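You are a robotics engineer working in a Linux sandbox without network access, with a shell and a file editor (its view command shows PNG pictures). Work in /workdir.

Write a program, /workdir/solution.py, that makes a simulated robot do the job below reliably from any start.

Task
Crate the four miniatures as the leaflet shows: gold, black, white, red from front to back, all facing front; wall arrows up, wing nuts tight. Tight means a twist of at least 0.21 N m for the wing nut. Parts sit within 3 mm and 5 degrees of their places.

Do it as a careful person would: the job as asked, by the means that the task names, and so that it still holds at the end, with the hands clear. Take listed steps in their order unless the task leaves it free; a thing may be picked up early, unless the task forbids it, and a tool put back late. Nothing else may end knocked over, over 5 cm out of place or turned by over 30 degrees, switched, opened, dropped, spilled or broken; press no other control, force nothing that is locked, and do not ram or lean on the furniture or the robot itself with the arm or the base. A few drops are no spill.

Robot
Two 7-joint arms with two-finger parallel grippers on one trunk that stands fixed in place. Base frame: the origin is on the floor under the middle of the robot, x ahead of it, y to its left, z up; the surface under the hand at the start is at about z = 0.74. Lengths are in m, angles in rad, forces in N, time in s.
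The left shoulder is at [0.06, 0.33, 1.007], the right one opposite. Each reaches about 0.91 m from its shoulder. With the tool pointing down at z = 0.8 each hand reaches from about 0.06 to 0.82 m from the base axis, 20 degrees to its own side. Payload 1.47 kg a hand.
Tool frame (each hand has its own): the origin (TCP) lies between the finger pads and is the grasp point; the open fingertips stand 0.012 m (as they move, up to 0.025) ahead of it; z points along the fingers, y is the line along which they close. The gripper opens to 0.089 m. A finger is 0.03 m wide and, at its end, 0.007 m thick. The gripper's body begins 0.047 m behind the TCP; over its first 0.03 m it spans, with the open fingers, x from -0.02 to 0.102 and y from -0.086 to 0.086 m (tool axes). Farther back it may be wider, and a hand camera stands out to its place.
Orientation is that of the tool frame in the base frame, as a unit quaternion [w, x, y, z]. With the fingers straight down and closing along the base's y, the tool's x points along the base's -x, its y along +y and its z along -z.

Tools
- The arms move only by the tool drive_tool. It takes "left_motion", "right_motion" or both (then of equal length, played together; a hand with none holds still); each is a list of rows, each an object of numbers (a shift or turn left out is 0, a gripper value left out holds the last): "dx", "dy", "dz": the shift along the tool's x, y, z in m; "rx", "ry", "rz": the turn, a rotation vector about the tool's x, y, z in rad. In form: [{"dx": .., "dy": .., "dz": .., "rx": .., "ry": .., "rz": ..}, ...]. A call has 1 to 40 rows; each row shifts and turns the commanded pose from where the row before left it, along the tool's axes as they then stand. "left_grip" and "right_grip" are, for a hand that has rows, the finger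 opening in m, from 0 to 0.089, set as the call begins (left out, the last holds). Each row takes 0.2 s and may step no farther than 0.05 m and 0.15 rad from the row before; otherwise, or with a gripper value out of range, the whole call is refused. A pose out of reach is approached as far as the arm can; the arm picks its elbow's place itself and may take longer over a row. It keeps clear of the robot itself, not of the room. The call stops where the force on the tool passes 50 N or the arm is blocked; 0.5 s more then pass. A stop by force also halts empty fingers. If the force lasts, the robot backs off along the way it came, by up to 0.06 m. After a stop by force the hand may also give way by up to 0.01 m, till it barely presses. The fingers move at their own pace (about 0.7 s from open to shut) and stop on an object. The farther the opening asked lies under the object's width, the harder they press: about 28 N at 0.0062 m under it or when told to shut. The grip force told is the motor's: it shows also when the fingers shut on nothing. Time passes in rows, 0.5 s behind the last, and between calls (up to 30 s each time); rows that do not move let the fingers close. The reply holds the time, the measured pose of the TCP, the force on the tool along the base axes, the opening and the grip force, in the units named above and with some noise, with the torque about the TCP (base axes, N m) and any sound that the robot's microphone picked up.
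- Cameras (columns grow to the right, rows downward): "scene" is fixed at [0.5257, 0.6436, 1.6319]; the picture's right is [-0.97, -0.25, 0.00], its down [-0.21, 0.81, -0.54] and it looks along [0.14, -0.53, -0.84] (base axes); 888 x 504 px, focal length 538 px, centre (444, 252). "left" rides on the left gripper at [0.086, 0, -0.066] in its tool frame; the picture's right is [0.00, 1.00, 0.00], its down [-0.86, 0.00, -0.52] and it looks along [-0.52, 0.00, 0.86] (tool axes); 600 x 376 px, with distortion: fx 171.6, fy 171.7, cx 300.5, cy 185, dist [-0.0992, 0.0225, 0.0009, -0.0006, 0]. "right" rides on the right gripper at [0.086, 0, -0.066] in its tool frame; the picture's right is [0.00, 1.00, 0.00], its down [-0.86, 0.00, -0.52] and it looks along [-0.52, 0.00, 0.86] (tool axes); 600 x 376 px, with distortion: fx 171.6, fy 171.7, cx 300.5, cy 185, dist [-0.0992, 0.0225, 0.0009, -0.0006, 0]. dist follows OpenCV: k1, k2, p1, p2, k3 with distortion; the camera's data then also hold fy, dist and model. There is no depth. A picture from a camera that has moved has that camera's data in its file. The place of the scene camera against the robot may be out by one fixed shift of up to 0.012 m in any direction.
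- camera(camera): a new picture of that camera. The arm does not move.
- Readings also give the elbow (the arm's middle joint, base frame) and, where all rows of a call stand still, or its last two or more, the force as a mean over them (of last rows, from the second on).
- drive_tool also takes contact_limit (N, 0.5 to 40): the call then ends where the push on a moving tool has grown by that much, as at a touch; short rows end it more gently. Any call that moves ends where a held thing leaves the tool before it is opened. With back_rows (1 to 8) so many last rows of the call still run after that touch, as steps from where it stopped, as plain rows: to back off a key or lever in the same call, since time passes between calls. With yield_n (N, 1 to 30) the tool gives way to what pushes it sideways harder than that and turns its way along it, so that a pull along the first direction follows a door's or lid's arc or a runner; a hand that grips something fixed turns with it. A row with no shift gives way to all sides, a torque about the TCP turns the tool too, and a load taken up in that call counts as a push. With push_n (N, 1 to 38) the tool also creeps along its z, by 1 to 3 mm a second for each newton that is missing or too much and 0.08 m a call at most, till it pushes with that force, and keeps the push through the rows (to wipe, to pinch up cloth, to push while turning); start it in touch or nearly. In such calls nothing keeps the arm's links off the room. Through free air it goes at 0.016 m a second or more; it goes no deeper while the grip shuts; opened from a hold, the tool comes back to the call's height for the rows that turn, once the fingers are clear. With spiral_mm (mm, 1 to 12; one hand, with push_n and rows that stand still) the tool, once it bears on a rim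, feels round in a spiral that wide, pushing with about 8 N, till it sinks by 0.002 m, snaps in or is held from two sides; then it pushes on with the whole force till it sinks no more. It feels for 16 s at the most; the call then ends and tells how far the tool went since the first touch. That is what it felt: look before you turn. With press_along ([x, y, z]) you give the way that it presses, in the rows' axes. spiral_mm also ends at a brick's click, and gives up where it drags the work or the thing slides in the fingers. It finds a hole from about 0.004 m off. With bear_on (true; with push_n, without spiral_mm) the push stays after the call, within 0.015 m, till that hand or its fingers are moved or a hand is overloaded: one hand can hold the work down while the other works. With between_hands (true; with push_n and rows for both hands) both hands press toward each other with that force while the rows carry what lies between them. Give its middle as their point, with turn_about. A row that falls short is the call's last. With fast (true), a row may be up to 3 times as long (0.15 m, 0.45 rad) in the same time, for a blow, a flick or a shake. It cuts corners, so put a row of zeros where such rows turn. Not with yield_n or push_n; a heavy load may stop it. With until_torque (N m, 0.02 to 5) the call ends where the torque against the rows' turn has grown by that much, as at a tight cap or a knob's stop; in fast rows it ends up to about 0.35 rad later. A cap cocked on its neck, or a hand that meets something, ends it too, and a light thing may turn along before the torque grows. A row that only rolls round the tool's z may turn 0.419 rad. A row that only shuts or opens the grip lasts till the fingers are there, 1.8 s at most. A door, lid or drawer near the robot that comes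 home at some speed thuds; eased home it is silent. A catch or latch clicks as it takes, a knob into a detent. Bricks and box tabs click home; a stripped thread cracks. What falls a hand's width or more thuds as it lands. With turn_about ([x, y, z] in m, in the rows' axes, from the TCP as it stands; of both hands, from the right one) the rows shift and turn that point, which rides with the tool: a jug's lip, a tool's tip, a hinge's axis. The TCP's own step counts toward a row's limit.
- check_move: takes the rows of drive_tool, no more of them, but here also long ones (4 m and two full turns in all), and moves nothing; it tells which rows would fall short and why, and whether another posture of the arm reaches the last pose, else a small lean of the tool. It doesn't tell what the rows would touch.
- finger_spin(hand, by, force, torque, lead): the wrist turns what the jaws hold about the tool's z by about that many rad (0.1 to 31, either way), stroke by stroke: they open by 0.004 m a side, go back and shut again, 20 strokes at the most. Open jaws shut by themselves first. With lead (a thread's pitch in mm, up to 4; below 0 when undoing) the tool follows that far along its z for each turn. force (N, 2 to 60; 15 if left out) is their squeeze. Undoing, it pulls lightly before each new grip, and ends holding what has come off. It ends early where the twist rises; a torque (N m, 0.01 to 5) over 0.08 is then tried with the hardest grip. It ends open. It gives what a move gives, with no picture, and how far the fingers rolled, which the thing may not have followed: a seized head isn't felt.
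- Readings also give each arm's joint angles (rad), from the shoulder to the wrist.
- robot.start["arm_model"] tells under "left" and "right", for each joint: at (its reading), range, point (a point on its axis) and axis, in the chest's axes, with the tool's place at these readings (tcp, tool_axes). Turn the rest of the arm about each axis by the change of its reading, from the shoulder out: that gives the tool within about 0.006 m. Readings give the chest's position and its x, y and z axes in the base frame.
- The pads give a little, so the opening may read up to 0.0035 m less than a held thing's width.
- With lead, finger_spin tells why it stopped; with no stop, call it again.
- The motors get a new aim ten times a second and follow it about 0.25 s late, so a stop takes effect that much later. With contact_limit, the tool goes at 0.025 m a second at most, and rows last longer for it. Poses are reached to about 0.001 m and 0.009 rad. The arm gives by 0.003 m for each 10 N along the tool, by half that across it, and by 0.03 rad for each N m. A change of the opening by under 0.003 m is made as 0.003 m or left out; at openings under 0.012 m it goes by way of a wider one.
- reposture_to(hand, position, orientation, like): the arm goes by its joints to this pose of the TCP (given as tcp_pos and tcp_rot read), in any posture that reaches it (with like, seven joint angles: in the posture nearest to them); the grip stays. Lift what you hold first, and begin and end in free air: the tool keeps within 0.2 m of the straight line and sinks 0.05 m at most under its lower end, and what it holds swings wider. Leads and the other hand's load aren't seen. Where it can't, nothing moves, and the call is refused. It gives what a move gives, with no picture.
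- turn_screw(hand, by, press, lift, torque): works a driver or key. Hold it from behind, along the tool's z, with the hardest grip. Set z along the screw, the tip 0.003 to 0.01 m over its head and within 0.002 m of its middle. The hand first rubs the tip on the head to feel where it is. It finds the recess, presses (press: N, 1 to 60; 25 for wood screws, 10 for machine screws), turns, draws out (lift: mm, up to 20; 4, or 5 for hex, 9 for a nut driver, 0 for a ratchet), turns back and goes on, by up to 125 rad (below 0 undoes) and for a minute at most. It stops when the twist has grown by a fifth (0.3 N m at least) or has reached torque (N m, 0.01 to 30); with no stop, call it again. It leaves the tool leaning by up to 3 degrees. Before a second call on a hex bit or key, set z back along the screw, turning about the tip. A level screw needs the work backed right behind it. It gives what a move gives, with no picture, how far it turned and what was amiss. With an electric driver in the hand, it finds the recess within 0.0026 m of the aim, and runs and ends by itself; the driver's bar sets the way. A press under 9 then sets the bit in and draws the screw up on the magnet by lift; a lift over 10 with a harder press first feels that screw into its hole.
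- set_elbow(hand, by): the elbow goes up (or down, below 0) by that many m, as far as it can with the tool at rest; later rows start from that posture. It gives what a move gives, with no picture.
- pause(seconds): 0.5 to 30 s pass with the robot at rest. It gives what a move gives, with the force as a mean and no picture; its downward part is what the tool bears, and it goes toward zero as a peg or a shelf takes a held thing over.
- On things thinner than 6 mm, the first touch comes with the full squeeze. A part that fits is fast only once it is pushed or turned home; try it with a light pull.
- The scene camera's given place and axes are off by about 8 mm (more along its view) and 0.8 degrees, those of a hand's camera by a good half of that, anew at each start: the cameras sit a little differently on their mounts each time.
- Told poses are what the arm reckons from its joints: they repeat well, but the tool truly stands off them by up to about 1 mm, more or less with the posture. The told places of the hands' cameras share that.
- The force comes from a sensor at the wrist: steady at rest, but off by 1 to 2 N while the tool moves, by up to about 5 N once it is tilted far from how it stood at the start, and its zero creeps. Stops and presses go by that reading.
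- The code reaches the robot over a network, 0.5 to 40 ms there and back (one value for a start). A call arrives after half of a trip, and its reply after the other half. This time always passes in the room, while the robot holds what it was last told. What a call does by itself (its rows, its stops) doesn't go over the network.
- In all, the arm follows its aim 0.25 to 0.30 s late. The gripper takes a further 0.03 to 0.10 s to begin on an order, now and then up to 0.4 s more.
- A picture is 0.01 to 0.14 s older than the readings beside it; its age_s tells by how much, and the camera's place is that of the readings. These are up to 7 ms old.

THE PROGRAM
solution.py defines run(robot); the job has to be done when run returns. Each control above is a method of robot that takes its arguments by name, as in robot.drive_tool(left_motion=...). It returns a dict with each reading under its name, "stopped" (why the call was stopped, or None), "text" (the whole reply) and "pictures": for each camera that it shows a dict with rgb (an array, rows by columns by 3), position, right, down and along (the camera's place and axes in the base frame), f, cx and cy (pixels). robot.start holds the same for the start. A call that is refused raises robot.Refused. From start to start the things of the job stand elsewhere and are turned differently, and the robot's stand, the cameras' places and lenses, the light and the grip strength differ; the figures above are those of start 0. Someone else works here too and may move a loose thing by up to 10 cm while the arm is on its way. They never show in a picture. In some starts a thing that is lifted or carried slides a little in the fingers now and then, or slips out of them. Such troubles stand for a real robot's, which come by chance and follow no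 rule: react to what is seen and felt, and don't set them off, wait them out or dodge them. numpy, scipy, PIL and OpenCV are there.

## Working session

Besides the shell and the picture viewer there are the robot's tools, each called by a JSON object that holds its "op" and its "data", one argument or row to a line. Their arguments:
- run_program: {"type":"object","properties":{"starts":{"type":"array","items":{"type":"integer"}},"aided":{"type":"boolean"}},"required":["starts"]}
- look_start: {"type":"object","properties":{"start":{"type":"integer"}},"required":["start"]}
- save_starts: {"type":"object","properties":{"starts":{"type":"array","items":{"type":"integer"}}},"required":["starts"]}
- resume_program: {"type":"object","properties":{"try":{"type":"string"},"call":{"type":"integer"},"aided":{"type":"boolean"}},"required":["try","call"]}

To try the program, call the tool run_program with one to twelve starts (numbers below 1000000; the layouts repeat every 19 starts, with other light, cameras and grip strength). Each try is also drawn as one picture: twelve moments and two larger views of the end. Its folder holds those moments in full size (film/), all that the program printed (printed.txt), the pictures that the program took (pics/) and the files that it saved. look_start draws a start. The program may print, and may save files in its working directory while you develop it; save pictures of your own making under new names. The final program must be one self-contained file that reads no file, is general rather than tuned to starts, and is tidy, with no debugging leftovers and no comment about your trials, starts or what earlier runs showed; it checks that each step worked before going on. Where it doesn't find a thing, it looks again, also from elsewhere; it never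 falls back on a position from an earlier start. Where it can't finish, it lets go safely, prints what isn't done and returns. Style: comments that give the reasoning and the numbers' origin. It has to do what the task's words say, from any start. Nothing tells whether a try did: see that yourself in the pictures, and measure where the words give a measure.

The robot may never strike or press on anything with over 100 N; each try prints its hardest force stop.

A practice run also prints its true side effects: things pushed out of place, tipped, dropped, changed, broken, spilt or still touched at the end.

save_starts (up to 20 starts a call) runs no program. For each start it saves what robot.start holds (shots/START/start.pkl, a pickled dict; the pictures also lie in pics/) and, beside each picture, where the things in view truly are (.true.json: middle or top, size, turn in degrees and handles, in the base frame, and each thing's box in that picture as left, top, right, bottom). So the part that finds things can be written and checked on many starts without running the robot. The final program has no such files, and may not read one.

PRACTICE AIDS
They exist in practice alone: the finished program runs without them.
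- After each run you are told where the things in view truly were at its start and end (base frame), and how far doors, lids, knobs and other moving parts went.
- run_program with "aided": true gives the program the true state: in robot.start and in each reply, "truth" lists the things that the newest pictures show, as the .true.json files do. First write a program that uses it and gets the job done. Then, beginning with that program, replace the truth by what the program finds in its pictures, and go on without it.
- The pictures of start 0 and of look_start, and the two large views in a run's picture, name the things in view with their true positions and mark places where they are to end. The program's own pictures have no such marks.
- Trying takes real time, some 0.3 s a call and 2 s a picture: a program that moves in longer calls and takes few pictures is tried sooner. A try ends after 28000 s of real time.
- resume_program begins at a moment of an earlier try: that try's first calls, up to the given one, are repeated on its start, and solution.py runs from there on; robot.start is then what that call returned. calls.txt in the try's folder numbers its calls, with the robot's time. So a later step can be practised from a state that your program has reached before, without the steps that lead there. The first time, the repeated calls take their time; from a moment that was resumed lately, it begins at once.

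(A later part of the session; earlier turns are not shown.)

```bash
cd /workdir && cat src/70_job.py
```

```text
# ------------------------------------------------------------------ the cell: moving about and looking

class Trouble(Exception):
    """A step did not work out."""


class Lost(Exception):
    """A part is gone for good, so the job can't be finished."""


class Missing(Trouble):
    def __init__(self, part):
        super().__init__(f"the {part.kind} is not where it should be")
        self.part = part


LOOSE_PARTS = {"lid": 1, "blue comb": 2, "black comb": 2, "batten": 2, "nut": 4}
# How far fits may move a camera's mount, and the board or the crate; both stand level.
MOUNT_SLACK = (0.005, 0.005, 0.005, 0.01, 0.01, 0.01)
LEVEL = (0.004, 0.004, 0.003, 0.002, 0.002, 0.02)


def note(*a): pass


class Cell:
    """The arms, and what they have found on the bench."""

    def __init__(self, robot):
        self.robot = robot
        self.arms = self.left, self.right = [Arm(robot, hand) for hand in ("left", "right")]
        self.room = Room(self.arms)
        self.things = self.room.things
        self.board = self.crate = self.edges = None

    def parts(self, kind, placed=False):
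        return [t for t in self.things if t.kind == kind and (t.seat is not None) == placed]

    def arrange(self, things=(), poses=()):
        """Gives things these poses; what is packed goes along with the crate."""
        for thing, pose in zip(things, poses):
            thing.pose = pose
        for part in self.things:
            if part.seat is not None:
                part.pose = self.crate.pose @ part.seat

    def swing(self, arm, angles):
        """Takes an arm to a posture past the other one as it stands.  False if it didn't get there."""
        carried = [(gripper_shape(arm.opening), np.eye(4))] + ([(arm.held.shape, arm.held.pose)] if arm.held else [])
        route = self.room.route(arm, arm.angles, angles, carried, arm.other.hull(arm.other.angles))
        if not route:
            return False
        arrived = all(map(arm.swing, route))
        arm.parked = arrived and angles is arm.park
        return arrived

    def go(self, arm, angles):
        """Takes an arm to a posture, with the other one parked."""
        arm.retreat()
        if angles is not arm.park and not arm.other.parked:
            self.go(arm.other, arm.other.park)
        for _ in range(3):
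            if self.swing(arm, angles):
                return
            note('go failed', arm.hand, arm.angles, angles, arm.reply['stopped'])
            arm.parked = False
            arm.move(shift(z=0.04) @ arm.pose, contact_limit=10)
        raise Trouble(f"the {arm.hand} arm found no way")

    def look_at(self, arm, point, distance, yaw):
        """A list with one picture of a point, or with none if the arm can't look there."""
        angles = self.room.camera_posture(arm, np.array(point), distance, yaw * DEG)
        if angles is None:
            return []
        self.go(arm, angles)
        return [arm.look()]

    def scan(self, arm, spots, distance):
        """Pictures of (x, y, yaw) spots on the board."""
        return [view for x, y, yaw in spots
                for view in self.look_at(arm, apply(self.board.pose, (x, y, 0)), distance, yaw)]

    def place_board(self, views):
        pose = find_board(views, 0.74 + BOARD_THICK * MM)
        if pose is not None:
            self.board = Thing("board", pose)
            for arm in self.arms:
                arm.mount.colour = mat_colour([v for v in views if v.hand == arm.hand], self.board)
            self.edges = bench_edges(views, self.board)
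            self.room.furnish(self.board, *self.edges)
        return pose is not None

    def chart(self, views, cell, around=None):
        """A chart of the bench, or of 0.25 m of it round a point, and where on it something can lie."""
        xs, ys = (self.edges[0] - 0.05, 0.27), (self.edges[1], 0.47)
        if around is not None:
            xs, ys = (np.clip(np.add(at, (-0.25, 0.25)), *limits)
                      for at, limits in zip(apply(inverse(self.board.pose), around), (xs, ys)))
        known = [t for t in self.things if t is not self.board and t.hand is None]
        chart = Chart(self.board.pose, xs, ys, cell, views, known)
        return chart, known, (chart.xs[:, None] > self.edges[0] + 0.005) & (chart.xs[:, None] < 0.2) & (chart.ys > self.edges[1] + 0.02)

    def find(self, kind, views, count, around=None):
        """Up to that many parts of a kind that are not known yet."""
        chart, known, allowed = self.chart(views, 2 * MM if kind == "nut" else 3 * MM, around)
        if kind == "nut":
            return [nut for score, nut in search_nuts(chart, self.board, known, allowed, count)[:count] if score > 0.18]
        return search(kind, chart, self.board, known + [self.board], allowed, count)

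    def survey(self):
        """Finds the board, calibrates the cameras on it and on the crate, and finds all parts.
        Returns the pictures."""
        views = [arm.view(self.robot.start["pictures"][arm.hand]) for arm in self.arms]
        if not self.place_board(views):
            for arm in self.arms:
                arm.swing(arm.park)
                views.append(arm.look())
            if not self.place_board(views):
                raise Trouble("the board is not in sight")
        # Until the parts are known, all over the board counts as taken up to the studs' height.
        self.things.append(Thing("fixture", self.board.pose, Shape([box((-200, 200), (-500, 430), (0, 140), drawn=False)])))
        views += self.scan(self.right, [(0, -0.25, 0)], 0.42) + self.scan(self.left, [(0, 0.25, 0)], 0.42)
        self.place_board(views)
        racked = [Thing(kind, pose) for kind in ("miniature", "wall") for pose in rack_places(kind, self.board)]
        self.things[:] = [self.board] + racked
        self.crate = self.spot_crate(views)
        self.things.append(self.crate)
        views += self.scan(self.left, [(0.05, 0.27, 0), (-0.05, 0.27, 0), (-0.15, 0.27, 0)], 0.32)
        middle = apply(self.crate.pose, (0, 0, 0.06))
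        for arm, yaws in ((self.left, (70, 0, -100)), (self.right, (100, 0, -70))):
            views += [view for yaw in yaws for view in self.look_at(arm, middle - (0.04, 0, 0), 0.26, yaw)]
        self.calibrate(views[2:])
        views += self.scan(self.right, [(-0.09, -0.16, 0), (0.08, -0.2, 20), (0.06, -0.4, 20), (-0.09, -0.4, 0)], 0.28)
        self.sort_racks(racked, views[2:])
        self.find_loose(views[2:], LOOSE_PARTS)
        return views[2:]

    def spot_crate(self, views):
        """The crate's floor is a wooden square like the lid, but lies nearer the board's middle."""
        chart, _, allowed = self.chart(views, 4 * MM)
        wood, shown = chart.draw(lambda view: [likeness(view, "wood", "bench")], FLOOR * MM)
        (score, place), = chart.rectangles(wood, 1 - wood, shown, (0.176, 0.176), np.arange(-20, 21, 4) * DEG,
                                           (np.abs(chart.xs[:, None]) < 0.1) & (np.abs(chart.ys) < 0.12), 1)
        note('crate', score, as_six(inverse(self.board.pose) @ place) * 1000)
        if score < 0.15:
            raise Trouble("the crate is not in sight")
        return Thing("crate", place)

    def calibrate(self, views):
        """The mounts are up to 20 mm off.  Crate and board bring them close; only then are the fingers,
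        which lie so near that they shift by many pixels, found where the model has them."""
        free = {self.crate: LEVEL, self.board: LEVEL, **{arm.mount: MOUNT_SLACK for arm in self.arms}}
        known, before, tries = [self.crate, self.board], [thing.pose for thing in free], []
        # Colour places the crate only within 20 mm.  A true fit finds over 0.65 of its edges, a false one under 0.5.
        for x, y in ((0, 0), (15, 0), (-15, 0), (0, 15), (0, -15), (30, 0), (-30, 0)):
            self.arrange(free, [before[0] @ shift(x * MM, y * MM)] + before[1:])
            for targets, reaches in ((known, (14, 9, 5, 3)), (known + [v.gripper for v in views], (8, 5, 3, 2))):
                support = fit(views, targets, free, self.things, reaches)
            note('calibrated', x, y, np.round([s[0] for s in support[:4]], 2))
            tries.append((min(support[0][0], support[1][0]), [thing.pose for thing in free]))
            if tries[-1][0] > 0.62:
                break
        support, poses = max(tries, key=lambda t: t[0])
        if support < 0.5:
            raise Trouble("the cameras could not be calibrated")
        self.arrange(free, poses)
        self.edges = bench_edges(views, self.board)
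        self.room.furnish(self.board, *self.edges)

    def sort_racks(self, racked, views):
        """Measures what stands in the racks, and tells the miniatures' colours and which way each part faces."""
        places = [pose for kind in ("miniature", "wall") for pose in rack_places(kind, self.board)]
        for part, part.pose in zip(racked, places):
            support = fit(nearest_views(views, part.middle, 4), [part], {part: slack_at_rest(part)}, self.things)[0][0]
            note(part.kind, round(support, 2))
        if not name_frames(self.parts("miniature"), views, self.things):
            raise Trouble("the miniatures are not in sight")
        for part in racked:
            check = faces_forward if part.kind == "miniature" else arrows_up
            proper = check(part, views, self.things)
            for aside in (-0.14, 0.14):
                if proper is None:
                    proper = check(part, self.look_at(self.left, part.middle + (aside - 0.05, 0, 0), 0.24, 0), self.things)
            if proper is not None and not proper:
                note('FLIPPED', part.kind)
                part.pose = part.pose @ about_middle(part, turn(z=np.pi) if part.kind == "miniature" else turn(y=np.pi))

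    def find_loose(self, views, counts):
        """Finds the parts that lie about; for any that are missing, it looks again from elsewhere."""
        for spots in ([], [(-0.14, -0.05, 40), (-0.14, -0.3, -40), (0.1, -0.3, 50), (0, -0.48, -30)], [(-0.14, 0.15, 0), (0, 0.3, 40)]):
            for x, y, yaw in spots:
                views = views + self.scan(self.right if y < 0 else self.left, [(x, y, yaw)], 0.25)
            missing = {kind: count - sum(t.kind == kind for t in self.things) for kind, count in counts.items()}
            for kind, count in missing.items():
                found = self.find(kind, views, count) if count else []
                self.things += found
                missing[kind] -= len(found)
            note('missing', missing)
            if not any(missing.values()):
                return

    def refine(self, views, rise):
        """Fits all parts and both mounts together, on a board that has been felt to lie this much higher."""
        for thing in self.things:
            thing.pose = shift(z=rise) @ thing.pose
        for arm in self.arms:
            arm.mount.pose = shift(z=-rise) @ arm.mount.pose
        self.board.pose = flat(*self.board.pose[:3, 3], yaw_of(self.board.pose))
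        bed(self.crate, self.board)
        parts = [t for t in self.things if t.kind in GRIPS and t.kind != "nut"]
        free = {t: slack_at_rest(t, overhangs(t, self.board)) for t in parts}
        free.update({t: np.multiply(LEVEL, (1, 1, 0, 0, 0, 1)) for t in (self.crate, self.board)})
        free.update({arm.mount: MOUNT_SLACK for arm in self.arms})
        fit(views, parts + [self.crate, self.board], free, self.things, (4, 3, 2, 2))
        for thing in parts:
            bed(thing, self.board)
        self.room.furnish(self.board, *self.edges)
        note('refined', [as_six(inverse(TOLD_MOUNT) @ a.mount.pose) * 1000 for a in self.arms])

    def free_spots(self, part, room, zones=()):
        """Upright poses on the mat, this far clear of all else and outside the zones; first those that both arms reach easily."""
        racks = Thing("racks", self.board.pose, Shape([box((-140, 140), (140, 400), (0, 20), drawn=False)]))
        others = [t for t in self.things if t not in (part, self.board) and t.hand is None] + [racks]
        spots = [self.board.pose @ flat(x * MM, y * MM, 0, yaw * DEG)
                 for x in range(-140, 141, 20) for y in range(-400, 141, 10) for yaw in (0, 90)[:1 + (part.kind != "nut")]]
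        # A nut needs room for a slanting hand; long parts are laid close by the crate, to leave that room.
        beside = 0.22 if part.kind == "nut" else 0.1
        spots.sort(key=lambda spot: np.hypot((spot[0, 3] - 0.44) / 2, spot[1, 3] - self.crate.pose[1, 3] + beside))
        given = []
        for spot in spots:
            skin = apply(spot, part.shape.skin)
            if ((np.abs(apply(inverse(self.board.pose), skin)[:, :2]) / MM < MAT).all()
                    and all(np.abs(spot - earlier).max() > 0.025 for earlier in given)
                    and all(t.distance(skin) > room for t in others) and all(zone.distance(skin) > 0 for zone in zones)):
                given.append(spot)
                yield spot

    def nearer_arm(self, point):
        return self.left if point[1] > 0.05 else self.right

    def look_closer(self, nut):
        """From 0.15 m a pixel is 1 mm, which a nut needs."""
        arm = self.nearer_arm(nut.middle)
        views = [view for yaw in (0, 70, -70) for view in self.look_at(arm, nut.middle, 0.15, yaw)]
        others = [t for t in self.things if t not in (nut, self.board) and t.hand is None]
        score, found = settle_nut(shift(*nut.middle), views, self.board, others) if views else (1, nut)
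        note('   closer %.2f' % score, nut.middle * 1000, '->', found.middle * 1000, 'x', found.pose[:3, 0], 'z', found.pose[:3, 2], [v.n for v in views])
        if score < 0.18:
            raise Missing(nut)
        nut.pose, nut.vague = found.pose, False
        bed(nut, self.board)

    def seek(self, part):
        """Finds a part that has been moved or has fallen: near its last place, or else anywhere on the bench.
        Returns it, or None."""
        self.things[:] = [t for t in self.things if t is not part]
        place = np.r_[part.middle[:2], part.extent[0][2]]
        views = [view for offset, yaw in (((0, 0, 0), 0), ((-0.04, -0.07, 0), 50), ((-0.04, 0.07, 0), -50), ((-0.13, 0, 0), 0))
                 for view in self.look_at(self.nearer_arm(place), place + offset, 0.26, yaw)]
        known = list(self.things)
        if part.kind in LOOSE_PARTS:
            self.things += self.find(part.kind, views, 1, place)
            self.find_loose(views, {part.kind: LOOSE_PARTS[part.kind]})
        else:
            best = (0.55, None)
            for slide in (0, 10, -10, 20, -20):
                thing = Thing(part.kind, part.pose @ shift(slide * MM))
                (support, count), = fit(views, [thing], {thing: (0.005, 0.003, 0.003, 0.03, 0.03, 0.03)}, known, (8, 5, 3, 2))
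                if support > best[0]:
                    best, thing.colour = (support, thing), part.colour
            self.things += [best[1]] * (best[1] is not None)
        found = next((t for t in self.things if t not in known), None)
        note('SOUGHT', part.kind, part.middle * 1000, found and (found.middle * 1000, found.pose[2, :3]), [v.n for v in views])
        return found
```

```bash
cd /workdir && cat src/80_handle.py
```

```text
# ------------------------------------------------------------------ handling parts

# How far over their seats (mm) two kinds of part are let go.  A wall slides home in its grooves;
# any lower, the opening finger would shove the miniatures.  A nut slips down to where its thread takes.
LET_GO = collections.defaultdict(float, wall=9.0, nut=6.0)
# How far over its seat each kind of part first meets what guides it, in mm.
ENTRY = {"black comb": 5, "miniature": 16, "blue comb": 14, "wall": POST_TOP - FLOOR,
         "lid": STUD_TOP - POST_TOP, "batten": STUD_TOP - POST_TOP - LID_THICK,
         "nut": STUD_TOP - POST_TOP - LID_THICK - BATTEN_THICK}
# How far a fit may move the crate between two looks, a part in its seat, one in the fingers,
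# and the camera of the watching arm, which truly stands up to 1 mm off its readings.
NUDGED = (0.003, 0.003, 0.001, 0.002, 0.002, 0.02)
SEATED = (0.002, 0.002, 0.002, 0.02, 0.02, 0.02)
GRIPPED = np.array((0.003, 0.0002, 0.003, 0.003, 0.04, 0.003))      # in the tool's axes
ASKEW = (0.001, 0.001, 0.001, 0.004, 0.004, 0.004)
EMPTY = 0.0012      # jaws that stand closer than this hold nothing
# Aims (mm) for a part that catches on the rim of its seat; the errors of sight stay under 1.5 mm.
FEELS = [(0, 0), (0, 0)] + [(r * np.cos(a), r * np.sin(a)) for r in (0.8, 1.5) for a in np.arange(6) * 2.4 + r]


def gripping(arm, part):
    """Whether the shut jaws stand as wide as the part."""
    hold = part.move.hold
    return max(hold.width - hold.give, EMPTY) < arm.opening < hold.width + 0.002


def between_pads(pose, hold):
    """A part's pose on the tool as the pads allow it: centred and in line with them, but slid and swung at will."""
    return nudge(as_six(pose @ hold.pose) * (1, 0, 1, 0, 1, 0)) @ inverse(hold.pose)


class Handler(Cell):
    """Takes parts up and sets them down."""

    def watch(self, worker, way, point):
        """Brings the idle arm to look on from the side: a hand's own camera sees a flat part
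        only edge on, and can't tell how it has swung or slid between the pads."""
        lowest = worker.linkage.solve(way.poses[0], way.angles)
        theirs = np.vstack([worker.hull(angles) for angles in (worker.angles, lowest) if angles is not None])
        for angles in itertools.islice(self.room.watch_postures(worker.other, point, theirs), 4):
            if self.swing(worker.other, angles):
                break
        note('   watch', not worker.other.parked, worker.other.pose[:3, 3] - point)

    def observe(self, arm):
        """The working hand's picture, and the other's if it is looking on."""
        views = [arm.look()]
        if not arm.other.parked:
            views.append(arm.other.look())
            views[1].watched, views[1].mount = views[0], copy.copy(views[1].mount)
        return views

    def shell(self):
        """The crate, and the parts on top that hide most of it from above once it is shut."""
        return [self.crate] + self.parts("lid", True) + self.parts("batten", True)

    def follow_crate(self, views, but=None):
        """Measures the crate anew.  A true fit finds 0.65 to 0.85 of its edges, a false one under 0.6."""
        bed(self.crate, self.board)
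        free = {self.crate: NUDGED, **{v.mount: ASKEW for v in views if v.watched}}
        before = [thing.pose for thing in free]
        best, poses = 0.5, before
        for yaw, reaches in [(0, (5, 3, 2))] + [(yaw, (14, 9, 5, 3, 2)) for yaw in (0, 3, -3, 6, -6)]:
            self.arrange(free, [before[0] @ turn(z=yaw * DEG)] + before[1:])
            supports, counts = np.transpose(fit(views, [t for t in self.shell() if t is not but], free, self.things, reaches))
            if counts.sum() > 100 and np.average(supports, weights=counts) > best + 0.01:
                best, poses = np.average(supports, weights=counts), [thing.pose for thing in free]
            if best > 0.65 or counts.sum() <= 100:
                break
        self.arrange(free, poses)
        note('   crate', '%.2f %d' % (best, counts.sum()), yaw, as_six(inverse(before[0]) @ self.crate.pose) * 1000, 'views', [v.n for v in views])

    def measure(self, part, views):
        """Measures the crate, and against it a part that is held or packed.  False if the part isn't seen there."""
        self.follow_crate(views, part)
        before, slack, guesses = part.pose, np.array(SEATED), [part.pose]
        if part.hand:
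            # It may have slid down by some mm, and swung.  A nut is too small to be measured better than it was gripped.
            slack = (GRIPPED.reshape(2, 3) @ np.abs(before[:3, :3])).ravel()
            slack *= (0.2, 1, 1, 1, 0.3, 1) if part.kind == "nut" else 1
            guesses = [turn(y=swung * DEG) @ between_pads(before @ shift(z=-slid * MM), part.move.hold)
                       for slid, swung in ((0, 0), (4, 0), (8, 0), (4, 6), (4, -6), (12, 0))]
        best, pose = 0.0, before
        for part.pose in guesses:
            reaches = (8, 5, 3, 2) if part.hand and part.kind != "nut" else (4, 2)
            (support, count), = fit(views, [part], {part: slack}, self.things, reaches)
            if support > best + 0.03:
                best, pose = support, part.pose
            if best > 0.65:
                break
        seen = best > 0.45 and count > 30
        part.pose = pose if seen else before
        if seen:
            free = {self.crate: np.multiply(NUDGED, 0.5), part: slack / 2, **{v.mount: ASKEW for v in views if v.watched}}
            fit(views, [t for t in self.shell() if t is not part] + [part], free, self.things, (2, 2))
        part.seat = None if part.hand else inverse(self.crate.pose) @ part.pose
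        note('   ', part.kind, '%.2f %d' % (best, count), as_six(part.pose @ part.move.hold.pose if part.hand else part.seat) * 1000)
        self.arrange()
        return seen

    def check_hold(self, arm):
        if not gripping(arm, arm.held):
            raise Trouble(f"the {arm.held.kind} has left the fingers")

    def creep(self, arm, *goals):
        """Moves where nothing should be touched, slowly enough to stop softly if something is."""
        if not arm.move(*goals, step=5 * MM, contact_limit=8):
            raise Trouble(f"the {arm.hand} hand was stopped on its way down")

    def descend(self, arm, way, height):
        """Comes down a way until this high over its end."""
        self.go(arm, way.angles)
        arm.exit = way.poses
        self.creep(arm, *[pose for pose in way.poses[::-1] if pose[2, 3] > way.poses[0][2, 3] + height - MM])

    def touch_mat(self):
        """Sight leaves the board's height open by 3 mm, too much for a nut.  One touch with shut fingers,
        on a spot where a nut could stand, settles it.  Returns how much higher it lies than was seen."""
        arm, probe = self.right, Thing("nut", np.eye(4))
        way = next(filter(None, (self.room.way_to(arm, probe, spot, holds("nut")[0]) for spot in self.free_spots(probe, 0.012))), None)
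        if way is None:
            raise Trouble("no spot on the mat is free")
        arm.grip(0)
        self.descend(arm, way, 0)
        rest = arm.read("contact_force")[2]
        for _ in range(18):
            arm.move(shift(z=-MM) @ arm.aim)
            if arm.read("contact_force")[2] > rest + 2:
                rise = arm.pose[2, 3] - tip_reach(0) - self.board.pose[2, 3]
                note('TOUCH rise %.2f z %.2f' % (rise * 1000, (rise + self.board.pose[2, 3]) * 1000), arm.read("contact_force")[2] - rest, arm.opening)
                arm.retreat()
                return rise
        raise Trouble("the mat is not where it was seen")

    def confirm(self, part, view):
        """Measures a part anew where it lies.  False if it isn't there: true fits find 0.55 to 0.9 of its edges."""
        if part.seat is not None:
            self.measure(part, [view])
            return True
        before, small = part.pose, part.kind == "nut"
        (support, count), = fit([view], [part], {part: slack_at_rest(part)}, self.things, (4, 3, 2) if small else (8, 5, 3, 2))
        note('   confirm', '%.2f %d' % (support, count), as_six(inverse(before) @ part.pose) * 1000, 'views', view.n)
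        seen = support > (0.35 if small else 0.5) and count >= 20
        part.pose = part.pose if seen else before
        if small:
            bed(part, self.board)
        return seen or count < 20

    def grasp(self, part, move):
        """Shuts the fingers on a part."""
        arm, way, part.move = move.arm, move.source, move
        arm.retreat()
        arm.grip(way.opening)
        # A last look from 60 mm up, in case someone has moved the part.
        self.descend(arm, way, 0.06)
        if self.confirm(part, arm.look()):
            tool = part.pose @ move.hold.pose
            # A part that leans on the board's edge would drop off it, so the lower finger meets it first.
            tool = tool @ shift(y=MM * np.sign(tool[2, 1]) * (abs(tool[2, 1]) > 0.15))
            self.creep(arm, shift(z=0.04) @ tool)
            # A lying nut's lower wing may touch the ground, so the fingers feel for that and stay just over it.
            feel = 2.5 * MM * (part.kind == "nut" and part.pose[2, 2] < 0.7)
            if arm.move(shift(z=6 * MM) @ tool, step=5 * MM, contact_limit=6):
                if not arm.move(shift(z=-feel) @ tool, step=MM, contact_limit=4) and feel:
                    note('   ground', (arm.pose[:3, 3] - tool[:3, 3]) * 1000, arm.read('contact_force'))
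                    arm.move(shift(z=MM) @ arm.aim)
            note('   down', as_six(inverse(tool) @ arm.pose) * 1000, arm.read('contact_force'), arm.reply['stopped'], 'q3 %.2f' % arm.angles[2])
            if arm.pose[2, 3] < tool[2, 3] + 3 * MM:
                arm.grip(0)
                note('   shut %.1f' % (arm.opening * 1000), arm.read('contact_force'), arm.read('gripper_force'))
                if gripping(arm, part):
                    return
                arm.grip(way.opening)
        raise Missing(part)

    def pick(self, part, move):
        arm = move.arm
        self.grasp(part, move)
        part.origin = part.pose
        part.pose = between_pads(inverse(arm.pose) @ part.pose, move.hold)
        arm.held, part.hand, part.seat = part, arm.hand, None
        if "comb" in part.kind and part.origin[2, 2] > 0.7:
            part.shape = comb_shape(part.kind, round(arm.opening / MM + 0.5))
        if arm.move(shift(z=0.025) @ arm.aim, step=6 * MM):
            arm.retreat()
        self.check_hold(arm)

    def release(self, arm, opening):
        part = arm.held
        part.pose, part.shape, part.hand, arm.held = arm.pose @ part.pose, SHAPES[part.kind], None, None
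        arm.grip(opening)
        note('   open', arm.read('contact_force'))
        if abs(arm.aim[2, 1]) > 0.5:        # a tipped part lies on the lower finger, which is drawn out from under it
            arm.move(arm.aim @ shift(z=-0.03), step=4 * MM)
        arm.move(shift(z=0.02) @ arm.aim, step=5 * MM)

    def lower(self, arm, tool, entry, beyond=4 * MM):
        """Lowers the tool by feel to a pose and a little beyond.  Returns how far above the pose it ended.
        A stop takes effect 0.25 s late, so the rows are short wherever a touch is likely."""
        rest = arm.read("contact_force")
        legs = [(entry - 4 * MM, MM), (3 * MM, 4 * MM)] if entry > 0.01 else []
        legs, eased = legs + [(-beyond, MM)], 0
        while legs and eased < 6:
            height, step = legs[0]
            if arm.move(shift(z=height) @ tool, step=step, contact_limit=4):
                legs.pop(0)
                continue
            aside = (arm.read("contact_force") - rest) * (1, 1, 0)
            note('   stop', (arm.pose[:3, 3] - tool[:3, 3]) * 1000, arm.read('contact_force') - rest)
            if np.linalg.norm(aside) < 1.5:
                break
            # It binds in its guides: give way to that, at the arm's 0.15 mm for each newton and a little more.
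            tool, eased = shift(*0.25 * MM * aside) @ tool, eased + 1
        note('   lowered', (arm.pose[:3, 3] - tool[:3, 3]) * 1000, arm.read('contact_force') - rest, 'q3 %.2f' % arm.angles[2])
        return arm.pose[2, 3] - tool[2, 3]

    def set_down(self, arm, goal, way):
        """Sets the held part down, by feel."""
        part = arm.held
        self.descend(arm, way, 0.04)
        if arm.opening < EMPTY:
            raise Trouble(f"the {part.kind} has left the fingers")
        tool = goal @ inverse(part.pose)
        if arm.move(shift(z=6 * MM) @ tool, step=4 * MM, contact_limit=4):
            self.lower(arm, tool, 0)
        self.release(arm, way.opening)
        part.vague = part.kind == "nut"
        arm.retreat()

    def allowance(self, kind, seat):
        """The seat, moved as the parts under it have settled within their play."""
        if kind == "miniature":
            (y0, x0), (y1, x1) = sorted(tuple(t.seat[1::-1, 3]) for t in self.parts("black comb", True))
            return shift((x0 + x1) / 2) @ seat @ turn(z=-(x1 - x0) / (y1 - y0))
        if kind == "blue comb":
            tops = [apply(t.seat, [(-seat[1, 3], 0, FRAME_HEIGHT * MM)])[0, 0] for t in self.parts("miniature", True)]
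            return shift(np.mean(tops)) @ seat
        return seat

    def insert(self, part, move, seat):
        """Brings the held part into a seat (crate's frame), down to where it is let go."""
        arm, way, entry = move.arm, move.target, (ENTRY[part.kind] - LET_GO[part.kind]) * MM
        self.go(arm, way.angles)
        self.check_hold(arm)
        self.watch(arm, way, apply(move.goal, (0, 0, entry)))
        self.measure(part, self.observe(arm))
        arm.exit = way.poses
        for feel in FEELS:
            def aim():
                place = shift(*np.array(feel) * MM, LET_GO[part.kind] * MM) @ self.allowance(part.kind, seat)
                return self.crate.pose @ place @ inverse(part.pose)

            above = [pose for pose in way.poses[::-1] if arm.aim[2, 3] > pose[2, 3] > aim()[2, 3] + entry + 0.03]
            self.creep(arm, *above, shift(z=entry + 10 * MM) @ aim())
            self.check_hold(arm)
            self.measure(part, self.observe(arm))
            tool = arm.centre(shift(z=entry + 3 * MM) @ aim()) @ aim()
            height = self.lower(arm, tool, entry, 0 if part.kind == "wall" else 4 * MM)
            self.check_hold(arm)
            if height < min(3 * MM, 0.6 * entry):
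                note('   feel', feel)
                return
            arm.move(shift(z=tool[2, 3] + entry + 8 * MM - arm.aim[2, 3]) @ arm.aim, step=8 * MM)
        raise Trouble(f"the {part.kind} doesn't go in")

    def leave(self, part, move):
        """Lets go of a part in its seat and measures how it sits.  False if it isn't seen there."""
        self.release(move.arm, move.target.opening)
        move.arm.retreat()
        part.seat = inverse(self.crate.pose) @ shift(z=-LET_GO[part.kind] * MM) @ part.pose
        self.arrange()
        return self.measure(part, self.observe(move.arm))

    def drag(self, part, goal):
        """Slides the crate over the mat to a pose, held by one of its own parts."""
        move = self.room.best_move(part, part.pose, [goal @ part.seat])
        if not move:
            raise Trouble("the crate can't be slid")
        arm = move.arm
        self.grasp(part, move)
        # Loaded, it slides at 6 N; much more means that something is in its way.
        start, slide = arm.pose, goal @ inverse(self.crate.pose)
        arm.move(flat(*slide[:2, 3], 0, yaw_of(slide)) @ arm.aim, step=4 * MM, contact_limit=15)
        note('   dragged', as_six(slide) * 1000, (arm.pose[:3, 3] - start[:3, 3]) * 1000, arm.read('contact_force'), arm.read('moment'), arm.opening, arm.reply['stopped'])
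        self.arrange([self.crate], [arm.pose @ inverse(start) @ self.crate.pose])
        arm.grip(move.target.opening)
        arm.exit = move.target.poses
        arm.retreat()
        self.follow_crate([arm.look()])


# ------------------------------------------------------------------ screwing a nut down

# Open by 19 mm, the fingers make a fork that clears the nut's body by 3 mm a side and meets the wings
# after 0.55 rad.  The fingertips go in at 4 mm over the batten, and back over the wings at 29 mm.
FORK, PLAY, FORK_LOW, FORK_HIGH = 0.019, 0.55, 4.0, 29.0
# A stroke runs this far to each side of the middle of the wrist's range, which leaves 1.1 rad for tightening.
STROKE = (np.pi + PLAY) / 2
# Torques in N m: a nut runs at 0.03; the task asks 0.21, and the reading is good to about 0.03.
SNUG, TIGHT = 0.1, 0.3


class Fastener(Handler):
    def spanner(self, arm, nut, height, roll):
        """The upright tool over a nut's stud; at roll 0 the wrist is in the middle of its range."""
        stud = apply(self.crate.pose, nut.seat[:3, 3])
        x, y, _ = stud - arm.linkage.shoulder
        return pointing_down(stud + (0, 0, height * MM + tip_reach(FORK)), np.arctan2(y, x) - roll)

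    def roll_of(self, arm, nut, pose):
        return wrap(yaw_of(self.spanner(arm, nut, 0, 0)) - yaw_of(pose))

    def start_thread(self, arm, nut, seat):
        """A third of a turn under a light push (1 mm of the arm's give is 3 N) makes the thread take."""
        # The nut has found the stud better than the camera could.
        nut.seat = shift(*apply(inverse(self.crate.pose) @ arm.pose, nut.pose[:3, 3])[:2], seat[2, 3])
        self.go(arm.other, arm.other.park)
        arm.move(shift(z=-MM) @ arm.aim)
        arm.roll(min(2.1, 2.8 - self.roll_of(arm, nut, arm.aim)), 0.2, until_torque=2 * SNUG)
        note('   started', arm.pose[:3, 3] * 1000, arm.read('contact_force'), arm.read('moment'), arm.opening, arm.reply['stopped'])
        self.release(arm, FORK)
        self.mark_wings(nut, arm.aim)

    def mark_wings(self, nut, pose):
        nut.seat = flat(*nut.seat[:3, 3], yaw_of(inverse(self.crate.pose) @ pose))
        self.arrange()

    def engage(self, arm, nut):
        """Winds the wrist back over the wings and lowers the fork round them.  Returns the roll."""
        for error in (0, 0.5, -0.5, 1.0, -1.0, 1.5):
            roll = (self.roll_of(arm, nut, nut.pose) + error + 2.4) % np.pi - 2.4
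            now = self.roll_of(arm, nut, arm.aim)
            arm.move(self.spanner(arm, nut, FORK_HIGH, now))
            arm.roll(roll - now)
            if abs(arm.angles[2]) > 0.5:
                # The elbow has drifted.  The swing that sets it upright dips by about 12 mm on its way.
                high = self.spanner(arm, nut, FORK_HIGH + 30, roll)
                angles = arm.linkage.solve(high)
                note('   elbow', arm.angles, angles)
                if angles is not None and arm.move(high):
                    arm.swing(angles)
                arm.move(self.spanner(arm, nut, FORK_HIGH, roll))
            if arm.move(self.spanner(arm, nut, FORK_LOW, roll), step=5 * MM, contact_limit=4):
                return roll
            note('   fork blocked', arm.pose[:3, 3] * 1000 - nut.pose[:3, 3] * 1000, arm.read('contact_force'), error)
        raise Trouble("the fingers don't go round the nut")

    def screw_down(self, nut):
        """Half a turn a stroke till the nut is snug, which takes six turns; then it is tightened."""
        arm = nut.move.arm
        if np.linalg.norm(arm.pose[:3, 3] - nut.middle) > 0.04:
            arm.grip(FORK)
            self.descend(arm, nut.move.target, 0.06)
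            self.follow_crate([arm.look()])
        while nut.turns < 10:
            roll = self.engage(arm, nut)
            idle = arm.read("moment")[2]
            ran = arm.roll(STROKE - roll, until_torque=SNUG)
            end = self.roll_of(arm, nut, arm.aim)
            nut.turns += max(end - PLAY - roll, 0.1) / (2 * np.pi)
            self.mark_wings(nut, arm.aim @ turn(z=-PLAY))
            note('   stroke %.2f' % nut.turns, 'roll %.2f %.2f' % (roll, end), arm.pose[:3, 3] * 1000, arm.read('contact_force'), arm.read('moment'), arm.opening, 'q3 %.2f' % arm.angles[2], ran)
            if not ran and self.tighten(arm, nut, idle):
                note('   TIGHT after %.2f turns' % nut.turns)
                arm.retreat()
                return
        raise Trouble("the nut doesn't take on its thread")

    def tighten(self, arm, nut, idle):
        """Open jaws would be prised apart, so they shut on the nut's body, and the wings come to bear on the pads.
        The torque is read at rest after each small step; it rises by 5 N m a rad at the most."""
        arm.roll(-0.3)
        arm.grip(0)
        torque, steps = 0.0, 0
        while torque < TIGHT and self.roll_of(arm, nut, arm.aim) < 2.85 and steps < 30:
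            arm.roll(np.clip((TIGHT + 0.04 - torque) / 5, 0.015, 0.06))
            torque, steps = arm.read("moment")[2] - idle, steps + 1
        note('   torque %.2f' % torque, 'idle', idle, 'steps', steps, 'roll %.3f' % self.roll_of(arm, nut, arm.pose), arm.read('contact_force'), arm.opening)
        # Across the shut pads the wings stand 0.3 rad behind.
        self.mark_wings(nut, arm.aim @ turn(z=-0.3))
        arm.roll(-0.1)
        arm.grip(FORK)
        arm.roll(-0.2)
        return torque >= TIGHT
```

```bash
cd /workdir && cat src/90_pack.py src/x_dev.py src/x15.py src/x16.py
```

```text
# ------------------------------------------------------------------ the job

def seat_at(x, y, z, yaw=0):
    return flat(x * MM, y * MM, z * MM, yaw * DEG)


Step = collections.namedtuple("Step", "kind colour seat")
# The leaflet's steps; the front is the robot's side.  The nuts go on crosswise.
LEAFLET = ([Step("black comb", None, seat_at(0, CHANNEL * side, FLOOR)) for side in (1, -1)]
           + [Step("miniature", colour, seat_at(x, 0, FLOOR + COMB_BACK, -90))
              for colour, x in zip(("red", "white", "black", "gold"), SLOTS[::-1])]
           + [Step("blue comb", None, seat_at(0, CHANNEL * side, FLOOR + 2 * COMB_BACK + FRAME_HEIGHT - 24))
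              for side in (1, -1)]
           + [Step("wall", None, seat_at(GROOVE * x, GROOVE * y, FLOOR, 90 * x))
              for x, y in ((-1, 0), (1, 0), (0, -1), (0, 1))]
           + [Step("lid", None, seat_at(0, 0, POST_TOP))]
           + [Step("batten", None, seat_at(0, STUD * side, POST_TOP + LID_THICK)) for side in (1, -1)]
           + [Step("nut", None, seat_at(STUD * x, STUD * y, POST_TOP + LID_THICK + BATTEN_THICK))
              for x, y in ((-1, -1), (1, 1), (-1, 1), (1, -1))])


class Packer(Fastener):
    def __init__(self, robot):
        super().__init__(robot)
        self.done = []

    def variants(self, step):
        """The poses that count as a step's seat."""
        return [step.seat @ turn(z=yaw * DEG) for yaw in range(0, 360, {"miniature": 360, "nut": 90}.get(step.kind, 180))]

    def plan(self, part, pose, step):
        """The move that takes a part from a pose to a step's seat, or None."""
        goals = [shift(z=LET_GO[step.kind] * MM) @ self.crate.pose @ seat for seat in self.variants(step)]
        return self.room.best_move(part, pose, goals) if pose[2, 2] > 0.7 else None

    def misplaced(self, part, seat):
        """How far a part's middle is from that of a seat (crate's frame), and the angle between them."""
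        middle = shift(*part.shape.bounds.mean(0))
        return gap(self.crate.pose @ seat @ middle, part.pose @ middle)

    def surroundings(self, pull, margin):
        """The zone within so many mm of the crate, as it stands and as it is drawn nearer."""
        reach = 88 + margin
        return Thing("zone", self.crate.pose, Shape([box((-reach - pull / MM, reach), (-reach, reach), (-20, 60), drawn=False)]))

    def set_aside(self, parts, zone, useful):
        """Stands one of the parts upright on a free spot that is useful for it.  If none can be stood up
        from where it lies, one is first laid down elsewhere.  False if neither can be done."""
        for upright, part in [(True, p) for p in parts] + [(False, p) for p in parts if p.pose[2, 2] < 0.7]:
            roll = 90 * round(np.arctan2(*part.pose[2, 1:3]) / (np.pi / 2))
            rest, yaws = resting(part.kind, roll)[0], (0, 180)
            if part.kind == "nut":
                # Quite upright, it would have the fingers in the mat; from a tilt of 20 degrees it rights itself.
                yaws = np.array((90, 45, 135, 0, 180, -90)) * (1 if upright else -1)
                rest = shift(z=4.5 * MM) @ turn(x=20 * DEG) if upright and roll else rest
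            elif upright and roll:
                rest = shift(z=MM) @ resting(part.kind, roll - np.sign(roll) * TIPPED[part.kind])[0]
            spots = (spot for spot in itertools.islice(self.free_spots(part, 0.04 if part.kind == "nut" else 0.02, [zone]), 40) if useful(part, spot))
            goals = [spot @ turn(z=yaw * DEG) @ rest for spot in itertools.islice(spots, 8) for yaw in yaws]
            move = self.room.best_move(part, part.pose, goals, None if upright else holds(part.kind))
            if move:
                note('ASIDE', part.kind, upright, roll, move.arm.hand, 'cost %.1f' % move.hold.cost, 'from', part.middle * 1000, 'to', move.goal[:3, 3] * 1000)
                self.pick(part, move)
                self.set_down(move.arm, move.goal, move.target)
                if roll and part.kind != "nut":
                    self.seek(part)
                return True
        note('NO ASIDE', parts[0].kind, [p.middle * 1000 for p in parts])
        return False

    def pull_needed(self):
        """How much nearer the crate has to come for an upright hand to reach all studs."""
        def reached(pull):
            # 60 mm over the stud and 15 mm farther out leave room for the approach.
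            studs = apply(shift(0.015 - pull) @ self.crate.pose, [(STUD * x * MM, STUD * y * MM, 0.24) for x, y in CORNERS])
            return all(any(arm.linkage.may_reach(pointing_down(stud, 0)) for arm in self.arms) for stud in studs)

        return next(filter(reached, np.arange(0, 0.12, 0.01)), 0.12)

    def stays_in_reach(self, part, pose):
        """Whether a part can be taken from this pose to its seats when the crate has been drawn near and walled in."""
        now, walls = self.crate.pose, Shape([box((-89, 89), (-89, 89), (0, POST_TOP - 3), drawn=False)])
        self.arrange([self.crate], [shift(-self.pull_needed()) @ now])
        self.things.append(Thing("fixture", self.crate.pose, walls))
        reached = all(self.plan(part, pose, step) for step in LEAFLET if step.kind == part.kind)
        self.things.pop()
        self.arrange([self.crate], [now])
        return reached

    def make_room(self):
        """Clears away what is in the crate's path, and what its contents would put out of the gripper's reach."""
        pull = self.pull_needed()
        note('PULL', pull)
        for part in self.parts("batten") + self.parts("nut"):
            # The gripper's body is 52 mm wide to each side, and a nut may have to be taken from any side.
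            zone = self.surroundings(pull, 60 if part.kind == "nut" else 10)
            if zone.distance(apply(part.pose, part.shape.skin)) < 0 or (
                    part.kind == "batten" and part.pose[2, 2] > 0.7 and not self.stays_in_reach(part, part.pose)):
                if part.vague:
                    self.look_closer(part)
                self.set_aside([part], zone, self.stays_in_reach if part.kind == "batten" else lambda *_: True)

    def draw_near(self):
        if self.pull_needed():
            self.drag(self.parts("wall", True)[0], shift(-self.pull_needed()) @ self.crate.pose)

    def push_home(self, home):
        """Slides the shut crate back to where it stood, by the lid's handle."""
        self.follow_crate(self.look_at(self.nearer_arm(self.crate.middle), self.crate.middle, 0.26, 0))
        for _ in range(2):
            distance, angle = gap(self.crate.pose, home)
            note('HOME', as_six(inverse(home) @ self.crate.pose) * 1000)
            if distance > 2 * MM or angle > 1.2 * DEG:
                self.drag(self.parts("lid", True)[0], home)

    def choose(self, step):
        """A part for a step, and the move that takes it there.  One that sits badly in this seat comes first."""
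        for _ in range(5):
            parts = [part for part in self.parts(step.kind) if part.colour == step.colour]
            parts = [part for part in parts if self.misplaced(part, step.seat)[0] < 0.03] or parts
            if not parts:
                raise Trouble(f"no {step.kind} is left to be found")
            for part in parts:
                if part.vague:
                    self.look_closer(part)
                move = self.plan(part, part.pose, step)
                if move:
                    return part, move
            if step.kind not in LOOSE_PARTS or not self.set_aside(
                    parts, self.surroundings(0, 52), lambda part, spot: self.plan(part, spot, step)):
                break
        raise Trouble(f"no {step.kind} can be brought to its place")

    def sits_well(self, part, seat):
        """The task allows 3 mm and 5 degrees; a measurement is good to about 0.7 mm and 1 degree."""
        distance, angle = self.misplaced(part, seat)
        note('   PLACED', part.kind, 'off %.1f mm %.1f deg' % (distance * 1000, angle / DEG), part.middle * 1000)
        return distance < 2.5 * MM and angle < 4 * DEG

    def install(self, step):
        """Puts a part in a step's seat, and returns it."""
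        part, move = self.choose(step)
        note('MOVE', step.kind, step.colour, move.arm.hand, 'cost %.1f' % move.hold.cost, 'lean %d' % np.degrees(np.arccos(-move.hold.pose[2, 2])), 'open %.3f %.3f' % (move.source.opening, move.target.opening), len(move.source.poses), len(move.target.poses), 'from', part.middle * 1000)
        seat = inverse(self.crate.pose) @ shift(z=-LET_GO[step.kind] * MM) @ move.goal
        self.pick(part, move)
        self.insert(part, move, seat)
        if step.kind == "nut":
            self.start_thread(move.arm, part, seat)
            return part
        if not (self.leave(part, move) and self.sits_well(part, seat)):
            # One pair of pictures can mislead; three more from other sides decide.
            seen = self.measure(part, [view for yaw in (60, 0, -60) for view in self.look_at(move.arm, part.middle, 0.22, yaw)])
            if not (seen and self.sits_well(part, seat)):
                part.seat = None
                raise Trouble(f"the {part.kind} sits badly") if seen else Missing(part)
        return part

    def recover(self, trouble):
        """Empties the hands, and finds what has gone astray.  What is still held goes back where it came from."""
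        for arm in self.arms:
            part = arm.held
            if part and arm.opening > EMPTY:
                self.set_down(arm, part.origin, part.move.source)
            elif part:
                part.pose, part.shape, part.hand, arm.held = part.origin, SHAPES[part.kind], None, None
            trouble = Missing(part) if part else trouble
        if isinstance(trouble, Missing) and not self.seek(trouble.part):
            raise Lost(f"a {trouble.part.kind} can't be found")

    def persist(self, action, *arguments):
        """Tries something up to five times."""
        trouble = None
        for _ in range(5):
            try:
                self.recover(trouble)
                return action(*arguments)
            except Trouble as new:
                trouble = new
                note('TROUBLE', new, [a.reply['stopped'] for a in self.arms], [a.opening for a in self.arms])
        raise trouble

    def pack(self):
        views = self.survey()
        self.refine(views, self.touch_mat())
        home = self.crate.pose
        note('SAVE', 'survey')
        for number, step in enumerate(LEAFLET):
            if number in (2, 8):        # before the first miniature, and before the first wall
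                self.persist(self.make_room)
            if number == 9:
                self.persist(self.draw_near)
            part = self.persist(self.install, step)
            if step.kind == "nut":
                self.persist(self.screw_down, part)
            self.done.append(step)
            note('SAVE', 'step%d' % number)
        self.persist(self.push_home, home)

    def withdraw(self):
        """Puts down whatever is still held, and takes both hands clear."""
        for action in [lambda: self.recover(None)] + [functools.partial(self.go, arm, arm.park) for arm in self.arms]:
            try:
                action()
            except (Trouble, Lost, self.robot.Refused) as trouble:
                print(f"While withdrawing: {trouble}.")


def run(robot):
    packer = Packer(robot)
    note('CELL', packer)
    try:
        packer.pack()
        print("The crate is packed and shut.")
    except (Trouble, Lost, robot.Refused) as trouble:
        left = collections.Counter(step.kind for step in LEAFLET[len(packer.done):])
        print(f"Stopped, as {trouble}.  Not done:", ", ".join(f"{count} x {kind}" for kind, count in left.items()) or "sliding the crate back")
    packer.withdraw()
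    note('SAVE', 'end')

# ---- dev only
import pickle,time,os,traceback
np.set_printoptions(precision=2,suppress=True,linewidth=200)
_T0=time.process_time(); _CELL=[None]; VIEWS=[]
def note(*a):
    if a[0]=='CELL': _CELL[0]=a[1]; return
    if a[0]=='SAVE': save(_CELL[0],a[1])
    c=_CELL[0]; t=max(x.reply['time'] for x in c.arms) if c else 0
    with open('log.txt','a') as f: print('%6.1f cpu%5.1f'%(t,time.process_time()-_T0),*a,file=f)
_view=Arm.view
def _v(self,picture):
    v=_view(self,picture); v.n=len(VIEWS); c=_CELL[0]
    e=dict(tag='',h=self.hand,rgb=v.rgb.astype(np.uint8),tool=v.tool,focal=v.focal,centre=v.centre,lens=v.lens,opening=self.opening,time=self.reply['time'])
    VIEWS.append(e); os.makedirs('views',exist_ok=True); pickle.dump(e,open('views/%03d.pkl'%v.n,'wb')); return v
Arm.view=_v
def state(c): return dict(things=[dict(kind=t.kind,pose=t.pose,hand=t.hand,colour=t.colour,seat=t.seat,vague=t.vague,origin=t.origin) for t in c.things],mounts={a.hand:(a.mount.pose,a.mount.colour) for a in c.arms},edges=c.edges,offsets={a.hand:a.offset for a in c.arms},n=len(VIEWS))
def save(c,name): pickle.dump(state(c),open(name+'.pkl','wb'))
def restore(c,path):
    s=pickle.load(open(path,'rb')); c.things[:]=[]
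    for d in s['things']:
        t=Thing(d['kind'],d['pose']); t.hand,t.colour,t.seat=d['hand'],d['colour'],d['seat']; t.vague=d.get('vague',t.vague); t.origin=d.get('origin'); c.things.append(t)
    c.board,c.crate=[[t for t in c.things if t.kind==k][0] for k in('board','crate')]
    c.edges=s['edges']; c.room.furnish(c.board,*c.edges)
    for a in c.arms:
        a.mount.pose,a.mount.colour=s['mounts'][a.hand]; a.offset=s['offsets'][a.hand]; a.aim=a.pose
        a.held=next((t for t in c.things if t.hand==a.hand),None)
_run=run
def run(robot):
    try: _run(robot)
    except Exception: note(traceback.format_exc()); save(_CELL[0],'end')
# drop experiment: states of fallen parts, with views
def drop(c,rng,step,phase,tag,part=None):
    if part is None: part,move=c.choose(step)
    else: move=c.plan(part,part.pose,step)
    arm=move.arm
    c.grasp(part,move); part.origin=part.pose; part.pose=between_pads(inverse(arm.pose)@part.pose,move.hold); arm.held,part.hand,part.seat=part,arm.hand,None
    P=move.source.poses
    if phase=='lift':
        k=rng.integers(3,len(P)); arm.move(*P[1:k+1],step=.015)
    else:
        arm.retreat()
        if phase=='swing':
            r=c.room.route(arm,arm.angles,move.target.angles,[(gripper_shape(arm.opening),np.eye(4)),(part.shape,part.pose)],arm.other.parked_hull)
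            arm.swing(arm.angles+(r[0]-arm.angles)*rng.uniform(.25,.8))
        else:
            c.go(arm,move.target.angles); Q=move.target.poses; k=rng.integers(min(len(Q)-1,2+int(ENTRY[part.kind]/20)),len(Q))
            arm.move(*Q[k:][::-1],step=.015); arm.move(shift(*rng.normal(0,.002,2))@arm.aim@turn(y=rng.normal(0,.04)))
    arm.move(arm.aim@turn(*rng.normal(0,.012,3)))
    dropped=arm.pose@part.pose
    arm.grip(move.hold.width+.0035); arm.move(shift(z=.03)@arm.aim,step=.012)
    arm.held=part.hand=None; part.pose=dropped; c.things.remove(part); arm.exit=[]
    arm.move(shift(z=max(0,.98-arm.aim[2,3]))@arm.aim)
    point=np.r_[part.middle[:2],c.board.pose[2,3]+(.06 if phase=='lift' else .11)]; V=[]
    for off,yaw in (((-.03,0,0),0),((.05,.12,0),-20),((-.14,.1,0),-20),((-.14,-.1,0),20),((.05,-.12,0),20)):
        V+=c.look_at(arm,point+off,.25,yaw)
    s=state(c); s.update(kind=part.kind,colour=part.colour,dropped=dropped,origin=part.origin,views=[v.n for v in V],truth=c.robot.camera(camera=arm.hand).get('truth'),phase=phase)
    pickle.dump(s,open('drop_%s.pkl'%tag,'wb')); note('DROP',tag,part.kind,part.colour,phase,part.middle*1e3,s['views'])
def run(robot):
    c=Packer(robot); note('CELL',c); n=int(os.getcwd().split('start')[1]); rng=np.random.default_rng(n)
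    restore(c,'/workdir/runs/023_start%d/survey.pkl'%n)
    for a in c.arms: a.offset=np.zeros(3); a.aim=a.pose
    def go(f,*a):
        try: f(*a)
        except Exception: note(traceback.format_exc())
    M=sorted(c.parts('miniature'),key=lambda t:t.middle[0]); W=sorted(c.parts('wall'),key=lambda t:t.middle[0])
    ms=lambda t:[s for s in LEAFLET if s.colour==t.colour][0]
    for s in LEAFLET[:2]: go(c.persist,c.install,s)
    # some plates are packed first, so that racks are partly empty
    order=list(rng.permutation(4))
    for k in order[:n%3]: go(c.persist,c.install,ms(M[k]))
    w=W[rng.integers(4)]; go(drop,c,rng,LEAFLET[8],'lift','a',w)
    m=M[order[n%3]]; go(drop,c,rng,ms(m),['lift','lift','swing','lift','over'][n%5],'b',m)
    note('SAVE','end')
```

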